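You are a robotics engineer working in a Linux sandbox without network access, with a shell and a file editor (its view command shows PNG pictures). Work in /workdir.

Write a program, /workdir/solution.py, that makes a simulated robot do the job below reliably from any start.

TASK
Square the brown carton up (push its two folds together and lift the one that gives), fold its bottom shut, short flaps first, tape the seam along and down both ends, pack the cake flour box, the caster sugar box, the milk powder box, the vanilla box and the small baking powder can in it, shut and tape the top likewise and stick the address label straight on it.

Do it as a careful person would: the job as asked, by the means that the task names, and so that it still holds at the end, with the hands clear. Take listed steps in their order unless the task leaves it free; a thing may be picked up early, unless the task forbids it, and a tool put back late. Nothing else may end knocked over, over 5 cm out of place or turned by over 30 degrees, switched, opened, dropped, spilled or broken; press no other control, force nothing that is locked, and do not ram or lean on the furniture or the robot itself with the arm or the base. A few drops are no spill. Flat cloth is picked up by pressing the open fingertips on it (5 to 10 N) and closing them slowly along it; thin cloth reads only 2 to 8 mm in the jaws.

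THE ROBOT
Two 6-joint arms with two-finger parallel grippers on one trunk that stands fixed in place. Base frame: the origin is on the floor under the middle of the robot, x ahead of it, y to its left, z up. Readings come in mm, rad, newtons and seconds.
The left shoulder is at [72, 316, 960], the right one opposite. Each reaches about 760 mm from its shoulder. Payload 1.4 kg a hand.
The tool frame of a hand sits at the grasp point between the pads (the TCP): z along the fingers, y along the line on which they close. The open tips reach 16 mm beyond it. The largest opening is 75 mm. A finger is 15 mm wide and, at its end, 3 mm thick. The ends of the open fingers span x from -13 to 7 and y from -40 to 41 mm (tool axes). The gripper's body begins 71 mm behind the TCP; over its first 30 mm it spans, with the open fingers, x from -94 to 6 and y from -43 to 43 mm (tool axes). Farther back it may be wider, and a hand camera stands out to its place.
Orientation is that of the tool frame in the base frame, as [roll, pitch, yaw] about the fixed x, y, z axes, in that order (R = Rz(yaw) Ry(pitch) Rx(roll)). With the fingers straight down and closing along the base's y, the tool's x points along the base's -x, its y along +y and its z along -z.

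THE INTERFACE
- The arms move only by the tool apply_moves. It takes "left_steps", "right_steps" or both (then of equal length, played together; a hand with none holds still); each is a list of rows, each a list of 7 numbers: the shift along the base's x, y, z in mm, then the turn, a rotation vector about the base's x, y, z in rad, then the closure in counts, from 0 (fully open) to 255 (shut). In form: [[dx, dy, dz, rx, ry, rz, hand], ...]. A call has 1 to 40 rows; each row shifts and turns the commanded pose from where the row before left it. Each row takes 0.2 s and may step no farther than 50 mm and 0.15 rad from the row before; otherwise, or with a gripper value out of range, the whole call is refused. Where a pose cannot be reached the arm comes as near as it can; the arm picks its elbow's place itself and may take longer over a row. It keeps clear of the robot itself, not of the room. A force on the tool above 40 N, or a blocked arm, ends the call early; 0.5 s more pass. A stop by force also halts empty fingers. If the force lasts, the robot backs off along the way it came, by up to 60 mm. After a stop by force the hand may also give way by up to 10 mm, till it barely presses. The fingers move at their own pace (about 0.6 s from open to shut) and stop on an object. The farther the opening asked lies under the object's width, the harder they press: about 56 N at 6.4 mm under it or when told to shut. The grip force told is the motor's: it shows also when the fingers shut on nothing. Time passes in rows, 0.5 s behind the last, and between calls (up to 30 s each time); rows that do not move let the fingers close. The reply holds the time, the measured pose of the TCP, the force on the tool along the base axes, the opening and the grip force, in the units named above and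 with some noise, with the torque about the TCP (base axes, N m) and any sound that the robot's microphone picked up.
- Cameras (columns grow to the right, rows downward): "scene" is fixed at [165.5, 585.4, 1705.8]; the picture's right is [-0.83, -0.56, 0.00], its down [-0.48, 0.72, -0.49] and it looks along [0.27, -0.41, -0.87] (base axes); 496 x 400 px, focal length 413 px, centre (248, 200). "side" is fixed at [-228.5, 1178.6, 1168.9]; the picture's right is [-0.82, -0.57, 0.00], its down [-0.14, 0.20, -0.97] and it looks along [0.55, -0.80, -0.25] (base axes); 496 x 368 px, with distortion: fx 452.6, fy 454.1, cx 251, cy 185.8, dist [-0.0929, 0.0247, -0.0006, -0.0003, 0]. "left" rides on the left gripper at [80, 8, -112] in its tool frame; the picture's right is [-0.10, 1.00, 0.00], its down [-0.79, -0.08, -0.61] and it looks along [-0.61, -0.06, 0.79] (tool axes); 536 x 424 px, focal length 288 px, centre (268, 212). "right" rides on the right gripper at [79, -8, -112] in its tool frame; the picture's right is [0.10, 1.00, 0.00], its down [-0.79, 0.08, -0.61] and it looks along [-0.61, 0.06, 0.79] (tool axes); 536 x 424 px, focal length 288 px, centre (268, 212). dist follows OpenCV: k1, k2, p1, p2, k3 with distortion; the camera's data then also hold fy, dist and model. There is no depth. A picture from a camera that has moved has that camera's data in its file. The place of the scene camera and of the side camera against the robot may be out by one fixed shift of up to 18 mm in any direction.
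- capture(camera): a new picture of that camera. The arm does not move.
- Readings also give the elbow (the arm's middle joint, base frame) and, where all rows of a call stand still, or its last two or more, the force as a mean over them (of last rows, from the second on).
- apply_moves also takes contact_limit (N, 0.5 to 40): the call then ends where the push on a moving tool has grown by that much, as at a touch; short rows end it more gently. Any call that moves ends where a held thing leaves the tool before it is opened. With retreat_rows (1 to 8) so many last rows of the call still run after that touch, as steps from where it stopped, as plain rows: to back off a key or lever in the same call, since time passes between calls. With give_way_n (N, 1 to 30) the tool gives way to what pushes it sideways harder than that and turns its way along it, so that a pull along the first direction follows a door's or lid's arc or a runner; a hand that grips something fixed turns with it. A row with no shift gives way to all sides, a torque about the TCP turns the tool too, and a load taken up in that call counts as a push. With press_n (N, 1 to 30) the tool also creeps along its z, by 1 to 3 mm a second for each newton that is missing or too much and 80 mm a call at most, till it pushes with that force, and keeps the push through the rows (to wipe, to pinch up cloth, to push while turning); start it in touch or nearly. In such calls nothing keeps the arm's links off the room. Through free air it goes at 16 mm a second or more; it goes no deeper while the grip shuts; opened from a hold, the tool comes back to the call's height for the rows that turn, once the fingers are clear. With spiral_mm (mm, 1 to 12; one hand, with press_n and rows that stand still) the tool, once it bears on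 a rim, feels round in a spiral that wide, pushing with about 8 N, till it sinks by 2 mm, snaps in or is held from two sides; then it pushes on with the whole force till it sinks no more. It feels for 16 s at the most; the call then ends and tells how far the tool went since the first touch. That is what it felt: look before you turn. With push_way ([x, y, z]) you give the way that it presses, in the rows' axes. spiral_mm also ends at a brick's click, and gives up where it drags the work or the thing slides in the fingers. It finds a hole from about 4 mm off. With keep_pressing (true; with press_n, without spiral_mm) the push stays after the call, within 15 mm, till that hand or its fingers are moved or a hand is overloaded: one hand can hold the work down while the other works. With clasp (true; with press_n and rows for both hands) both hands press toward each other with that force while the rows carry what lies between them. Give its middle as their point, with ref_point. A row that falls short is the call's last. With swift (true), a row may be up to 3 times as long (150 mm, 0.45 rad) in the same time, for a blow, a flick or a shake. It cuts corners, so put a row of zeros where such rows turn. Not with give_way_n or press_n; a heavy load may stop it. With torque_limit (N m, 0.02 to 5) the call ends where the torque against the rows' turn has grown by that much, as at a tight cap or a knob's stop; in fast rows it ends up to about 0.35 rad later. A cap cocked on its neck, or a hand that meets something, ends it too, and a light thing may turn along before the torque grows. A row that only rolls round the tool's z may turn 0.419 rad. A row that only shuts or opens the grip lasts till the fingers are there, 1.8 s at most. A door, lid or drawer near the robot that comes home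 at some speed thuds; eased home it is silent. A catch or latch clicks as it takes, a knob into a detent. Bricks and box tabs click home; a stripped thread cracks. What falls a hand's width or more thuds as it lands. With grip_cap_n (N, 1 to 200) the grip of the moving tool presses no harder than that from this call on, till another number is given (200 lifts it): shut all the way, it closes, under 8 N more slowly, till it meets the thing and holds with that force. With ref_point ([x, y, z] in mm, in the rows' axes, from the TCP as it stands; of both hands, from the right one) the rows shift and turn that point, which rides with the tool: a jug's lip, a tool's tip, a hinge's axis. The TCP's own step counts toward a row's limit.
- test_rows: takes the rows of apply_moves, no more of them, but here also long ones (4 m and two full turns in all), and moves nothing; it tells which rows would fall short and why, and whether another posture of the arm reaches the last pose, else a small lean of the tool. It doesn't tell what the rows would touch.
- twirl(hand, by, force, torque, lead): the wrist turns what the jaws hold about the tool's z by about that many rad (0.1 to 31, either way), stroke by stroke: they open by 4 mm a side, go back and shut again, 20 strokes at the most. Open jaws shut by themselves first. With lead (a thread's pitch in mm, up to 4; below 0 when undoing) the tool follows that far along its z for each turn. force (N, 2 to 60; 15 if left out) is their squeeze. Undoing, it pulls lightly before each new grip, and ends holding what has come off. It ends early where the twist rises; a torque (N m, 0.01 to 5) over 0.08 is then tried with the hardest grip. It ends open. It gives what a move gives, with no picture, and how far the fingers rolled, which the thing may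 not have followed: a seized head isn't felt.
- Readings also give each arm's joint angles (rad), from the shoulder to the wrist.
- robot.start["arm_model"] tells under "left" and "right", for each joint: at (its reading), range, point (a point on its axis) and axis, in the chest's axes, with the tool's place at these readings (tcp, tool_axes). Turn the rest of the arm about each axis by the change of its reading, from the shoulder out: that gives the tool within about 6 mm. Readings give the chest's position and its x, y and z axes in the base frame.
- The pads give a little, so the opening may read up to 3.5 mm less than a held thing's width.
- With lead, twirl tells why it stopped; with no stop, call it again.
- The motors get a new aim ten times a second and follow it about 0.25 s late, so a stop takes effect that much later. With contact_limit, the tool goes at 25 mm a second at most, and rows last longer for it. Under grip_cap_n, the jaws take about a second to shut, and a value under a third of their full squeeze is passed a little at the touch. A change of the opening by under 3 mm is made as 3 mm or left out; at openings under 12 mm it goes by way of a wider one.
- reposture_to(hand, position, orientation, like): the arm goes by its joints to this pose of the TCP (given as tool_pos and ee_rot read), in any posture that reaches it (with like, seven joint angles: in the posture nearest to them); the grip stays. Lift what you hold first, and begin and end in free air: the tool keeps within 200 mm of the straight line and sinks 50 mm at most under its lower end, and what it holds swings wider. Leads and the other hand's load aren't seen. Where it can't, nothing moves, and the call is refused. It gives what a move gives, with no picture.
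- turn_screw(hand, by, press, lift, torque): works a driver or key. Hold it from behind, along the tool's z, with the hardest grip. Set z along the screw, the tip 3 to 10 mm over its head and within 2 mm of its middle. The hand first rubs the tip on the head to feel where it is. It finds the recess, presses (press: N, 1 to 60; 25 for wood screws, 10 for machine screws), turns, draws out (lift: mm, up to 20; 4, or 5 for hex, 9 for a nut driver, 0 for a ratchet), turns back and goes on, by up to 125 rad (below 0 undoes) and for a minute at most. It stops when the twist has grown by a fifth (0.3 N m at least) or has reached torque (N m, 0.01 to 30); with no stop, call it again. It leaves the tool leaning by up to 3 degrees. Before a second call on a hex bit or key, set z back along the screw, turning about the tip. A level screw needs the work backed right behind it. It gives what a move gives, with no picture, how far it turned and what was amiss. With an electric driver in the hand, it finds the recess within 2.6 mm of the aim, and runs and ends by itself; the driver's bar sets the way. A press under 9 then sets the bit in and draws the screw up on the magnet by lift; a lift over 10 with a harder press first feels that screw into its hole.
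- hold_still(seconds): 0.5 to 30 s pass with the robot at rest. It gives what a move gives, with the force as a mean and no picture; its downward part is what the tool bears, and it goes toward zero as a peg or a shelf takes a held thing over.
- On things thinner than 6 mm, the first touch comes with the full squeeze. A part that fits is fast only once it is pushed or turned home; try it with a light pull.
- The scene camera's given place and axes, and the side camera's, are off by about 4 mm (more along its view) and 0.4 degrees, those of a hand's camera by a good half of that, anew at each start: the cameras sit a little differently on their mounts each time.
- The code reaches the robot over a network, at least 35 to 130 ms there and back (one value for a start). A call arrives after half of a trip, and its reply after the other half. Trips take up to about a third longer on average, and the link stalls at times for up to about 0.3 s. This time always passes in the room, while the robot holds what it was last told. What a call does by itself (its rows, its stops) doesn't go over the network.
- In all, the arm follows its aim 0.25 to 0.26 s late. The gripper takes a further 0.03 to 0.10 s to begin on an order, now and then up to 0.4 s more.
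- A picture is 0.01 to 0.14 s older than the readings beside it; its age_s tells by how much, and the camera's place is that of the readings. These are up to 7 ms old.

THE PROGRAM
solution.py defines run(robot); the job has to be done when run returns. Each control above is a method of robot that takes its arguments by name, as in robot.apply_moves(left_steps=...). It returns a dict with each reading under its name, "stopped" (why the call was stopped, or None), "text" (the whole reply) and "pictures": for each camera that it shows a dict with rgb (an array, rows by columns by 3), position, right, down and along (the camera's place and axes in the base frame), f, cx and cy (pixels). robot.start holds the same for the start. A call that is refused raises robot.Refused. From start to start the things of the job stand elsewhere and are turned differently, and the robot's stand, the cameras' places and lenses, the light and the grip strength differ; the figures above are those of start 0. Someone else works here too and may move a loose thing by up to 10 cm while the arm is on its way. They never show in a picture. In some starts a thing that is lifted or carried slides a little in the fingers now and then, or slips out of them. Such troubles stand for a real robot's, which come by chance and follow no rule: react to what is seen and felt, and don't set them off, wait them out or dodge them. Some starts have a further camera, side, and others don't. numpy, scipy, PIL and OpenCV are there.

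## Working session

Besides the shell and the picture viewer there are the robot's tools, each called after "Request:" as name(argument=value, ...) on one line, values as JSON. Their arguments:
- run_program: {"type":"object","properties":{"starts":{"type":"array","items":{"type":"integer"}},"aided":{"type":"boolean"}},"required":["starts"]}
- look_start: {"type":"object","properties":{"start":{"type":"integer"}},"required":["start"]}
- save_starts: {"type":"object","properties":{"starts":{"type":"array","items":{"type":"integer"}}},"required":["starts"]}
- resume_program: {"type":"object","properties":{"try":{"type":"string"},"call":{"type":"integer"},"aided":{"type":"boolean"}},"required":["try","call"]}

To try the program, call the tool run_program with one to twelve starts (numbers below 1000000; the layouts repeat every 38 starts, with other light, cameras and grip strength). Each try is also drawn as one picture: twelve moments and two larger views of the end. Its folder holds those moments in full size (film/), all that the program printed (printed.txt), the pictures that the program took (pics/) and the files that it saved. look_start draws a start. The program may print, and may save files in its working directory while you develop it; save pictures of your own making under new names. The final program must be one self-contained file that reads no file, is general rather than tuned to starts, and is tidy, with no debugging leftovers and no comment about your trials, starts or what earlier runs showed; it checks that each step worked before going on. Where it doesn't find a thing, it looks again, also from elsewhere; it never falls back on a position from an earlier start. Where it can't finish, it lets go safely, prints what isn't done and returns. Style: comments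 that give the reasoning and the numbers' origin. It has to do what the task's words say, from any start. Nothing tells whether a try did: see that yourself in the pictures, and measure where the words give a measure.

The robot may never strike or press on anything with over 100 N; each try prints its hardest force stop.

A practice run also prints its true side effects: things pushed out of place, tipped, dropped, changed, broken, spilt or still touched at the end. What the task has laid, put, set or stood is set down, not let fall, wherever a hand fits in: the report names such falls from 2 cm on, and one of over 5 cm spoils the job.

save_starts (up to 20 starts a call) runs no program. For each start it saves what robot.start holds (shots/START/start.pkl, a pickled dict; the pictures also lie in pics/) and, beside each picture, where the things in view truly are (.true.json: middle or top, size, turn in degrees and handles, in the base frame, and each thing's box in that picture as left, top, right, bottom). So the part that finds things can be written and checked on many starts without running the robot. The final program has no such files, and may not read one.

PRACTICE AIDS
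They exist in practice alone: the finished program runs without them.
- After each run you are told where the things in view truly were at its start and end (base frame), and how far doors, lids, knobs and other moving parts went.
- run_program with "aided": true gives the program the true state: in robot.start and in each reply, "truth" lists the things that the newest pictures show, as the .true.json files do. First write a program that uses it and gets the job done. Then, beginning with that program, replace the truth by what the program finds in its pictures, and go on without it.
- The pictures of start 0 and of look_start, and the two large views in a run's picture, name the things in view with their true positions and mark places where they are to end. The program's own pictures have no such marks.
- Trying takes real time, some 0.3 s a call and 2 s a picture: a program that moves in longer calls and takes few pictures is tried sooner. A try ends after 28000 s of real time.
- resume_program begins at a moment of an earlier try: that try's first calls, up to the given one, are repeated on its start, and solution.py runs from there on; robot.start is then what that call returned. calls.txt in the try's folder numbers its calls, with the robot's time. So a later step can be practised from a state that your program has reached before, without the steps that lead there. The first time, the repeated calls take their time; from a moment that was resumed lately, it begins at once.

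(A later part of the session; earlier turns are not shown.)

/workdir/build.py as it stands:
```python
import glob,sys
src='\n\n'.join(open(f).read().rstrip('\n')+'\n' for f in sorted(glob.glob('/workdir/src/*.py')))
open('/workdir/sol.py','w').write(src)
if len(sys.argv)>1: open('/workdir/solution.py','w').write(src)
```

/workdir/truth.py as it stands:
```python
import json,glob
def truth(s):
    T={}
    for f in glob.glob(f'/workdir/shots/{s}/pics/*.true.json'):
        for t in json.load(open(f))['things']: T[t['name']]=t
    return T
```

View /workdir/v/a.png

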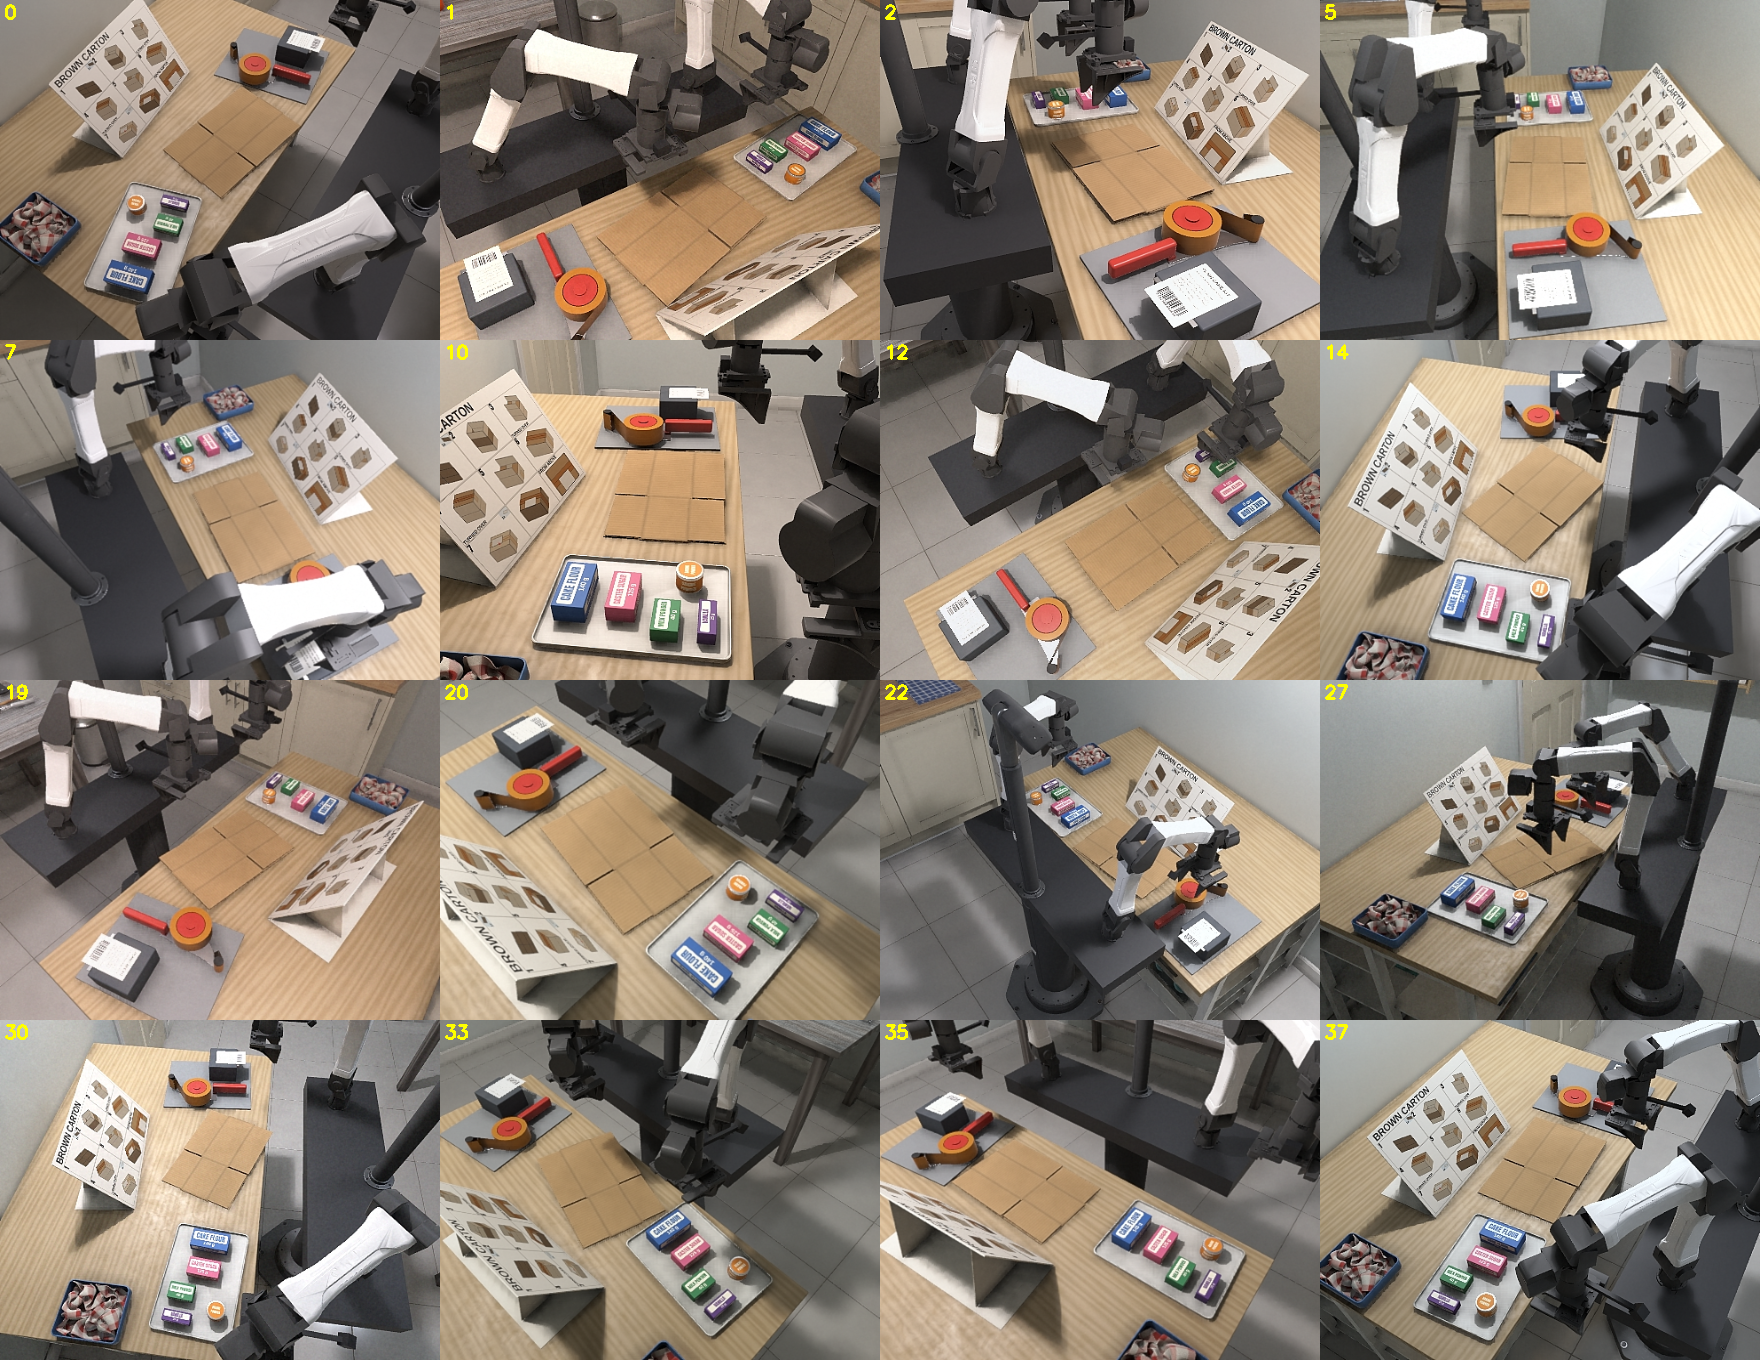

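```bash
cd /workdir; ls; wc -l src/*.py dev.py ex.py ex2.py mock.py build.py
```

```text
__pycache__
ba.py
ba_008_start3.pkl
ba_008_start36.pkl
big3.pkl
big36.pkl
boxfit.py
build.py
crop.py
dev.py
ex.py
ex2.py
g.py
geo.py
gshape.py
kfit.py
kfit2.py
kin.py
lagf.py
last.py
lib0.py
mock.py
montage.py
mv.py
pics
rect.py
runs
shots
sid.py
sid2.pkl
sid2.py
sol.py
solution.py
src
start0
t1.py
t10.py
t11.py
t12.py
t13.py
t14.py
t15.py
t16.py
t2.py
t3.py
t4.py
t5.py
t6.py
t7.py
t7b.py
t8.py
t9.py
t_cal.py
truth.py
v
  157 src/a_base.py
  247 src/b_robot.py
  118 src/b_room.py
  176 src/c_calib.py
   49 src/d_carton.py
  127 dev.py
  220 ex.py
  230 ex2.py
   37 mock.py
    4 build.py
 1365 total
```

```bash
cd /workdir; cat src/a_base.py src/b_robot.py
```

```text
from itertools import product

import cv2
import numpy as np
from scipy.optimize import least_squares
from scipy.sparse.csgraph import dijkstra
from scipy.spatial.distance import cdist
from scipy.spatial.transform import Rotation

# ----------------------------------------------------------------------------------------------
# Geometry. Lengths in mm; a pose is (point, rotation matrix) in the base frame.
# ----------------------------------------------------------------------------------------------
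X, Y, Z = np.eye(3)
LEFT, RIGHT = "left", "right"
SIDE = {LEFT: 1, RIGHT: -1}
OTHER = {LEFT: RIGHT, RIGHT: LEFT}


class Trouble(Exception):
    """A step could not be brought about; the message says which."""


def vec(*values):
    return np.array(values, float)


def unit(v):
    return np.asarray(v, float) / np.linalg.norm(v)


def turned(rotvec):
    return cv2.Rodrigues(np.asarray(rotvec, float))[0]


def rot(axis, degrees):
    return turned(unit(axis) * np.radians(degrees))


def rotvec(R):
    return Rotation.from_matrix(R).as_rotvec()


def cross(a, b):
    return vec(a[1] * b[2] - a[2] * b[1], a[2] * b[0] - a[0] * b[2], a[0] * b[1] - a[1] * b[0])


def frame(z, x=None, y=None):
    """Axes with z as given, and x (or y) as near to the given direction as it can be."""
    z = unit(z)
    if y is None:
        y = cross(z, x)
    x = unit(cross(y, z))
    return np.column_stack([x, cross(z, x), z])


# ----------------------------------------------------------------------------------------------
# The arms. robot.start["arm_model"], turned back to all joints at zero, gives these figures.
# ----------------------------------------------------------------------------------------------
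JOINT_RANGE = np.array([[-2.583, 3.019], [-1.536, 2.059], [0.035, 3.054],
                        [-1.536, 1.536], [0.035, 3.107], [-2.059, 2.059]])
UPPER_ARM, FOREARM, FOREARM_KINK, WRIST_LINK = 264.0, np.hypot(245, 60), np.arctan2(60, 245), 74.0
WRIST_TO_TCP = vec(44, 0, 166.3)
JOINT_LEVER = vec(400, 400, 330, 230, 170, 110)    # about how far a radian of each joint moves the hand


def chain(hand, q):
    """Tool pose at joint angles q, and a point on each joint's axis with that axis."""
    s = SIDE[hand]
    out, across = vec(np.cos(q[0]), -s * np.sin(q[0]), 0), vec(s * np.sin(q[0]), np.cos(q[0]), 0)

    def leaning(angle):
        return out * np.sin(angle) + Z * np.cos(angle)

    foot = vec(60, 300 * s, 960)
    shoulder = foot + 20 * out
    elbow = shoulder + UPPER_ARM * leaning(q[1])
    knuckle = elbow + FOREARM * leaning(q[1] + q[2] - FOREARM_KINK)
    link, normal = leaning(q[1] + q[2] + q[3]), leaning(q[1] + q[2] + q[3] + np.pi / 2)
    wrist = knuckle + WRIST_LINK * link
    z = link * np.sin(q[4]) - s * across * np.cos(q[4])
    x = normal * np.cos(q[5]) - s * cross(z, normal) * np.sin(q[5])
    R = np.column_stack([x, cross(z, x), z])
    points = np.array([foot, shoulder, elbow, knuckle, wrist, wrist])
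    axes = np.array([-s * Z, across, across, across, -s * normal, -s * z])
    return wrist + R @ WRIST_TO_TCP, R, points, axes


def pose_at(hand, q):
    return chain(hand, q)[:2]


def joints_for(hand, p, R):
    """Joint angles for a tool pose, and the room (rad) left to the nearest limit; < 0: no reach."""
    s = SIDE[hand]
    wrist = p - R @ WRIST_TO_TCP - vec(60, 300 * s, 960)
    azimuth = np.arctan2(wrist[1], wrist[0])
    out = vec(np.cos(azimuth), np.sin(azimuth), 0)
    z = R[:, 2]
    pitch = np.arctan2(z @ out, z[2])
    if pitch < -1:
        pitch += 2 * np.pi
    normal = out * np.cos(pitch) - Z * np.sin(pitch)
    r, h = wrist @ out - 20 - WRIST_LINK * np.sin(pitch), wrist[2] - WRIST_LINK * np.cos(pitch)
    span = np.hypot(r, h)
    bend = np.arccos(np.clip((span ** 2 - UPPER_ARM ** 2 - FOREARM ** 2) / (2 * UPPER_ARM * FOREARM), -1, 1))
    q2 = np.arctan2(r, h) - np.arctan2(FOREARM * np.sin(bend), UPPER_ARM + FOREARM * np.cos(bend))
    q3 = bend + FOREARM_KINK
    q = vec(-s * azimuth, q2, q3, pitch - q2 - q3, np.arccos(np.clip(-s * (z @ cross(Z, out)), -1, 1)),
            -s * np.arctan2(-(R[:, 1] @ normal), R[:, 0] @ normal))
    # The last 8 mm before the arm is stretched straight count as out of reach.
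    room = min((q - JOINT_RANGE[:, 0]).min(), (JOINT_RANGE[:, 1] - q).min(), (UPPER_ARM + FOREARM - 8 - span) / 100)
    return q, room


def torques(hand, q, force, at):
    """Joint torques (N m) from a force (N) at a point given in tool axes."""
    p, R, points, axes = chain(hand, q)
    return np.einsum("ij,ij->i", np.cross((p + R @ at - points) / 1000, force), axes)


def own_weight(hand, q):
    """Joint torques (N m) from the links' weight; the masses (kg) are those usual for such an arm."""
    p, R, points, axes = chain(hand, q)
    links = [(1.24, (points[1] + points[2]) / 2), (0.85, (points[2] + points[3]) / 2),
             (0.46, 0.2 * points[3] + 0.8 * points[4]), (0.35, points[4] + 35 * R[:, 2]),
             (0.70, p + R @ vec(-40, 0, -85))]
    total = np.zeros(6)
    for k, (mass, centre) in enumerate(links):
        lever = (centre - points[:k + 2]) / 1000
        total[:k + 2] += 9.81 * mass * (lever[:, 0] * axes[:k + 2, 1] - lever[:, 1] * axes[:k + 2, 0])
    return total


class View:
    """A picture with the pose of its camera (axes: right, down, along)."""

    def __init__(self, picture):
        self.rgb = np.ascontiguousarray(picture["rgb"])
        self.p = vec(*picture["position"])
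        self.R = Rotation.from_matrix(np.array([picture["right"], picture["down"], picture["along"]]).T).as_matrix()
        self.f = picture["f"]
        # Pixel centres lie at whole numbers here, half a pixel off the camera's own count.
        self.centre = vec(picture["cx"], picture["cy"]) - 0.5
        self.free = np.ones(self.rgb.shape[:2], bool)
        self.hand = None

    def project(self, points):
        local = (np.asarray(points) - self.p) @ self.R
        return self.centre + self.f * local[..., :2] / np.maximum(local[..., 2:], 1.0)

    def rays(self, pixels):
        flat = (np.asarray(pixels, float) - self.centre) / self.f
        return np.concatenate([flat, np.ones(flat.shape[:-1] + (1,))], -1) @ self.R.T

    def on_level(self, pixels, z):
        rays = self.rays(pixels)
        return self.p + rays * ((z - self.p[2]) / np.minimum(rays[..., 2:], -1e-3))
# ----------------------------------------------------------------------------------------------
# Moving the soft arms to true poses.
# ----------------------------------------------------------------------------------------------
# A joint comes to rest this far behind its command (measured on free moves, rad).
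FRICTION_LAG = np.radians([0.35, 0.75, 0.9, 0.85, 0.8, 0.65])
# Motor torque for each radian of lag (N m), from the lag under known loads.
STIFFNESS = vec(80, 80, 80, 10, 10, 10)
# Give of the gears between a motor and its link (rad for each N m), from bundle-adjusted pictures.
GEAR_GIVE = np.radians([0.04, 0.04, 0.04, 0.35, 0.8, 0.5])
OPEN, SHUT = 0, 255


def jaws(width):
    """The closure in counts for an opening in mm."""
    return int(round(255 * (1 - np.clip(width, 0, 75) / 75)))


class Arm:
    """What is known of one arm: how its true joints differ from the read ones, and its command."""

    def __init__(self, hand, reading):
        self.hand = hand
        self.offset = np.zeros(6)    # true minus read joint angles, found from pictures
        self.give = GEAR_GIVE.copy()
        self.mount = np.zeros(6)     # error of the camera's stated place (mm) and turn (rad), tool axes
        self.bias = np.zeros(6)      # lag that friction and load don't explain, learnt while moving
        self.way = np.zeros(6)       # the direction in which each joint moved last
        self.load = (0.0, np.zeros(3))    # weight (N) in the hand and its centre in tool axes
        self.held = None             # its shape, as balls in tool axes
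        self.push = np.zeros(3)      # force (N) that it is to exert
        self.touch = vec(-3, 0, 16)  # the point, in tool axes, with which it does so
        self.grip = jaws(reading[hand + "_grip_width"])
        self.read(reading)
        self.command = self.read_pose
        self.aim = self.pose()

    def read(self, reading):
        h = self.hand
        self.read_pose = (vec(*reading[h + "_tool_pos"]), Rotation.from_euler("xyz", reading[h + "_ee_rot"]).as_matrix())
        self.q = joints_for(h, *self.read_pose)[0]
        self.force = vec(*reading.get(h + "_mean force", reading[h + "_contact_force"]))
        self.twist = vec(*reading[h + "_torque"])
        self.width = reading[h + "_grip_width"]

    def load_torque(self, q):
        return torques(self.hand, q, -self.load[0] * Z, self.load[1]) - torques(self.hand, q, self.push, self.touch)

    def true_minus_read(self, q):
        return self.offset + self.give * (own_weight(self.hand, q) + self.load_torque(q))

    def pose(self):
        """The true pose of the tool."""
        return pose_at(self.hand, self.q + self.true_minus_read(self.q))

    def point(self, in_tool):
        p, R = self.pose()
        return p + R @ in_tool

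    def reading_for(self, pose):
        """The joint readings at which the tool truly has this pose."""
        q = joints_for(self.hand, *pose)[0]
        return q - self.true_minus_read(q)

    def room(self, pose):
        return joints_for(self.hand, *pose_at(self.hand, self.reading_for(pose)))[1]

    def balls(self, q=None):
        return arm_balls(self.hand, joints_for(self.hand, *self.aim)[0] if q is None else q, self.width, self.held)

    def command_for(self, q):
        return q + self.bias + self.way * FRICTION_LAG - self.load_torque(q) / STIFFNESS

    def row_to(self, command):
        (p0, R0), (p1, R1) = self.command, command
        self.command = command
        return [*map(float, p1 - p0), *map(float, rotvec(R1 @ R0.T)), int(round(self.grip))]


def between(a, b, t):
    return a[0] + (b[0] - a[0]) * t, turned(rotvec(b[1] @ a[1].T) * t) @ a[1]


def distance(a, b):
    return max(np.linalg.norm(a[0] - b[0]), 250 * np.linalg.norm(rotvec(a[1] @ b[1].T)))


def spaced(way, count=None):
    """Evenly spaced postures along a way through joint space, some 30 mm apart unless a count is given."""
    gone = np.r_[0, np.cumsum(np.linalg.norm(np.diff(way, axis=0) * JOINT_LEVER, axis=1) + 1e-6)]
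    at = np.linspace(0, gone[-1], 1 + (count or int(gone[-1] / 30) + 1))[1:]
    return np.column_stack([np.interp(at, gone, joint) for joint in np.transpose(way)])


class Robot:
    """Both arms, moved along true poses."""

    def __init__(self, link):
        self.link = link
        self.arm = {hand: Arm(hand, link.start) for hand in SIDE}
        self.reading = link.start
        self.room = Room()

    def send(self, rows, **options):
        """Play rows for one hand or both; False if a force stopped them."""
        count = len(next(iter(rows.values())))
        for first in range(0, count, 40):
            steps = {hand + "_steps": r[first:first + 40] for hand, r in rows.items()}
            self.reading = self.link.apply_moves(**steps, **options)
            for arm in self.arm.values():
                arm.read(self.reading)
            if self.reading["stopped"]:
                for hand in rows:
                    arm = self.arm[hand]
                    arm.command, arm.aim = arm.read_pose, arm.pose()
                return False
        return True

    def follow(self, paths, speed=150.0, wait=0, **options):
        """Lead the hands through their lists of waypoints (of equal length) in straight lines.

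        A waypoint is a pose, to which the force that the hand is to exert and then its closure may
        be added. speed is in mm/s, a radian of turn counting as 250 mm. wait rows stand still at the end.
        """
        points = {hand: [] for hand in paths}
        last = {hand: (*self.arm[hand].aim, self.arm[hand].push, self.arm[hand].grip) for hand in paths}
        for step in zip(*paths.values()):
            far = max(distance(point, last[hand]) for hand, point in zip(paths, step))
            count = max(1, int(np.ceil(far / min(0.2 * speed, 32.0) - 0.1)))
            for hand, point in zip(paths, step):
                a, b = last[hand], (*point, *last[hand][len(point):])
                points[hand] += [(*between(a, b, t), a[2] + (b[2] - a[2]) * t, a[3] + (b[3] - a[3]) * t)
                                 for t in np.arange(1, count + 1) / count]
                last[hand] = b
        for hand in paths:
            for point in points[hand]:
                if self.arm[hand].room(point[:2]) < -0.03:
                    raise Trouble(f"the {hand} arm cannot reach {np.round(point[0])}")
        commands = {}
        for hand in paths:
            arm = self.arm[hand]
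            turning_point = arm.reading_for(arm.aim)
            commands[hand] = []
            for p, R, push, grip in points[hand] + points[hand][-1:] * wait:
                arm.aim, arm.push = (p, R), push
                q = arm.reading_for(arm.aim)
                # The allowance for friction swings over as a joint turns back, within 0.4 degrees.
                arm.way = np.clip(arm.way + (q - turning_point) / 0.0035, -1, 1)
                turning_point = q
                commands[hand].append((*pose_at(hand, np.clip(arm.command_for(q), *(JOINT_RANGE + [0.01, -0.01]).T)), grip))
        return self.play(commands, **options)

    def play(self, commands, **options):
        """Send commanded poses (and closures) as rows, splitting steps over the limits of 50 mm and 0.15 rad."""
        rows = {hand: [] for hand in commands}
        for step in zip(*commands.values()):
            starts = [self.arm[hand].command for hand in commands]
            parts = int(max(max(np.linalg.norm(b[0] - a[0]) / 49, np.linalg.norm(rotvec(b[1] @ a[1].T)) / 0.148)
                            for a, b in zip(starts, step))) + 1
            for hand, a, b in zip(commands, starts, step):
                arm = self.arm[hand]
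                arm.grip = b[2] if len(b) > 2 else arm.grip
                rows[hand] += [arm.row_to(between(a, b, (k + 1) / parts)) for k in range(parts)]
        return self.send(rows, **options)

    def line(self, hand, p=None, R=None, push=None, **options):
        arm = self.arm[hand]
        pose = [now if new is None else new for new, now in zip((p, R, push), (*arm.aim, arm.push))]
        return self.follow({hand: [pose]}, **options)

    def shift(self, hand, by, **options):
        return self.line(hand, self.arm[hand].aim[0] + by, **options)

    def arc(self, hand, pose, start=None, count=6):
        """Poses on the way that turns all joints evenly, which stays within their ranges."""
        q0, q1 = (joints_for(hand, *end[:2])[0] for end in (start or self.arm[hand].aim, pose))
        return [pose_at(hand, q0 + (q1 - q0) * k / count) for k in range(1, count)] + [pose]

    def swing(self, goals, **options):
        return self.follow({hand: self.arc(hand, pose) for hand, pose in goals.items()}, **options)

    def travel(self, goals, speed=220.0, **options):
        """Take hands to their goals by free ways: together if they stay apart, else one after the other."""
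        if len(goals) == 2:
            ways = {hand: self.room.route(self.arm[hand], goal, None) for hand, goal in goals.items()}
            count = max(len(spaced(way)) for way in ways.values())
            ways = {hand: spaced(way, count) for hand, way in ways.items()}
            apart = [apartness(self.arm[LEFT].balls(a), self.arm[RIGHT].balls(b)) for a, b in zip(ways[LEFT], ways[RIGHT])]
            if min(apart) >= min(35, apart[0] - 2, apart[-1] - 2):
                return self.follow({hand: [pose_at(hand, q) for q in way] for hand, way in ways.items()}, speed, **options)
        # The hand whose goal lies farther from the other hand goes first.
        for hand in sorted(goals, key=lambda h: -apartness(self.arm[h].balls(joints_for(h, *goals[h][:2])[0]), self.arm[OTHER[h]].balls())):
            way = spaced(self.room.route(self.arm[hand], goals[hand], self.arm[OTHER[hand]].balls()))
            self.follow({hand: [pose_at(hand, q) for q in way]}, speed, **options)

    def settle(self, *hands, within=1.5, tries=3):
        """In free air: nudge the joints that friction has left off their aim."""
        for _ in range(tries):
            commands = {}
            for hand in hands:
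                arm = self.arm[hand]
                p, R = arm.pose()
                if max(np.linalg.norm(p - arm.aim[0]), 120 * np.linalg.norm(rotvec(R @ arm.aim[1].T))) < within:
                    continue
                q = arm.reading_for(arm.aim)
                error = q - arm.q
                off = np.abs(error) > np.radians([0.1, 0.12, 0.12, 0.25, 0.25, 0.4])
                onward = off & (error * arm.way > 0)
                arm.bias = np.clip(arm.bias + np.where(onward, 0.9 * error, 0.4 * error * off), -0.06, 0.06)
                arm.way = np.where(off & ~onward, 0.8 * np.sign(error), arm.way)
                commands[hand] = [pose_at(hand, arm.command_for(q))] * 2
            if not commands:
                return
            self.play(commands)

    def grip(self, closures, wait=2, **options):
        for hand, closure in closures.items():
            self.arm[hand].grip = closure
        return self.play({hand: [self.arm[hand].command] * wait for hand in closures}, **options)

    def look(self, hand):
        """A picture from a hand's camera, placed by the arm's true pose."""
        arm = self.arm[hand]
        view = View(self.link.capture(camera=hand)["pictures"][hand])
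        p, R = arm.read_pose
        view.hand, view.q, view.torque = hand, arm.q, own_weight(hand, arm.q) + arm.load_torque(arm.q)
        view.on_tool = R.T @ (view.p - p), R.T @ view.R
        view.free = clear_of_fingers(view.rgb.shape[:2], arm.width)
        place(view, arm)
        return view


def place(view, arm, play=0.0):
    """Set a hand picture's pose from its joint readings; play is an extra turn of each joint."""
    p, R = pose_at(view.hand, view.q + arm.offset + arm.give * view.torque + play)
    view.p = p + R @ (view.on_tool[0] + arm.mount[:3])
    view.R = R @ turned(arm.mount[3:]) @ view.on_tool[1]


def clear_of_fingers(shape, width):
    """Where a hand's picture is not hidden by its own gripper (outlines read off such pictures)."""
    hidden = np.zeros(shape, np.uint8)
    hidden[295:] = 1
    inward = 2.0 * (75 - width) / 2
    for side in (-1, 1):
        outline = [(76 - inward, 156), (58 - inward, 172), (58 - 1.3 * inward, 300), (250 - 2.2 * inward, 300)]
        cv2.fillConvexPoly(hidden, np.int32([(268 + side * u, v) for u, v in outline]), 1)
    return hidden == 0
```

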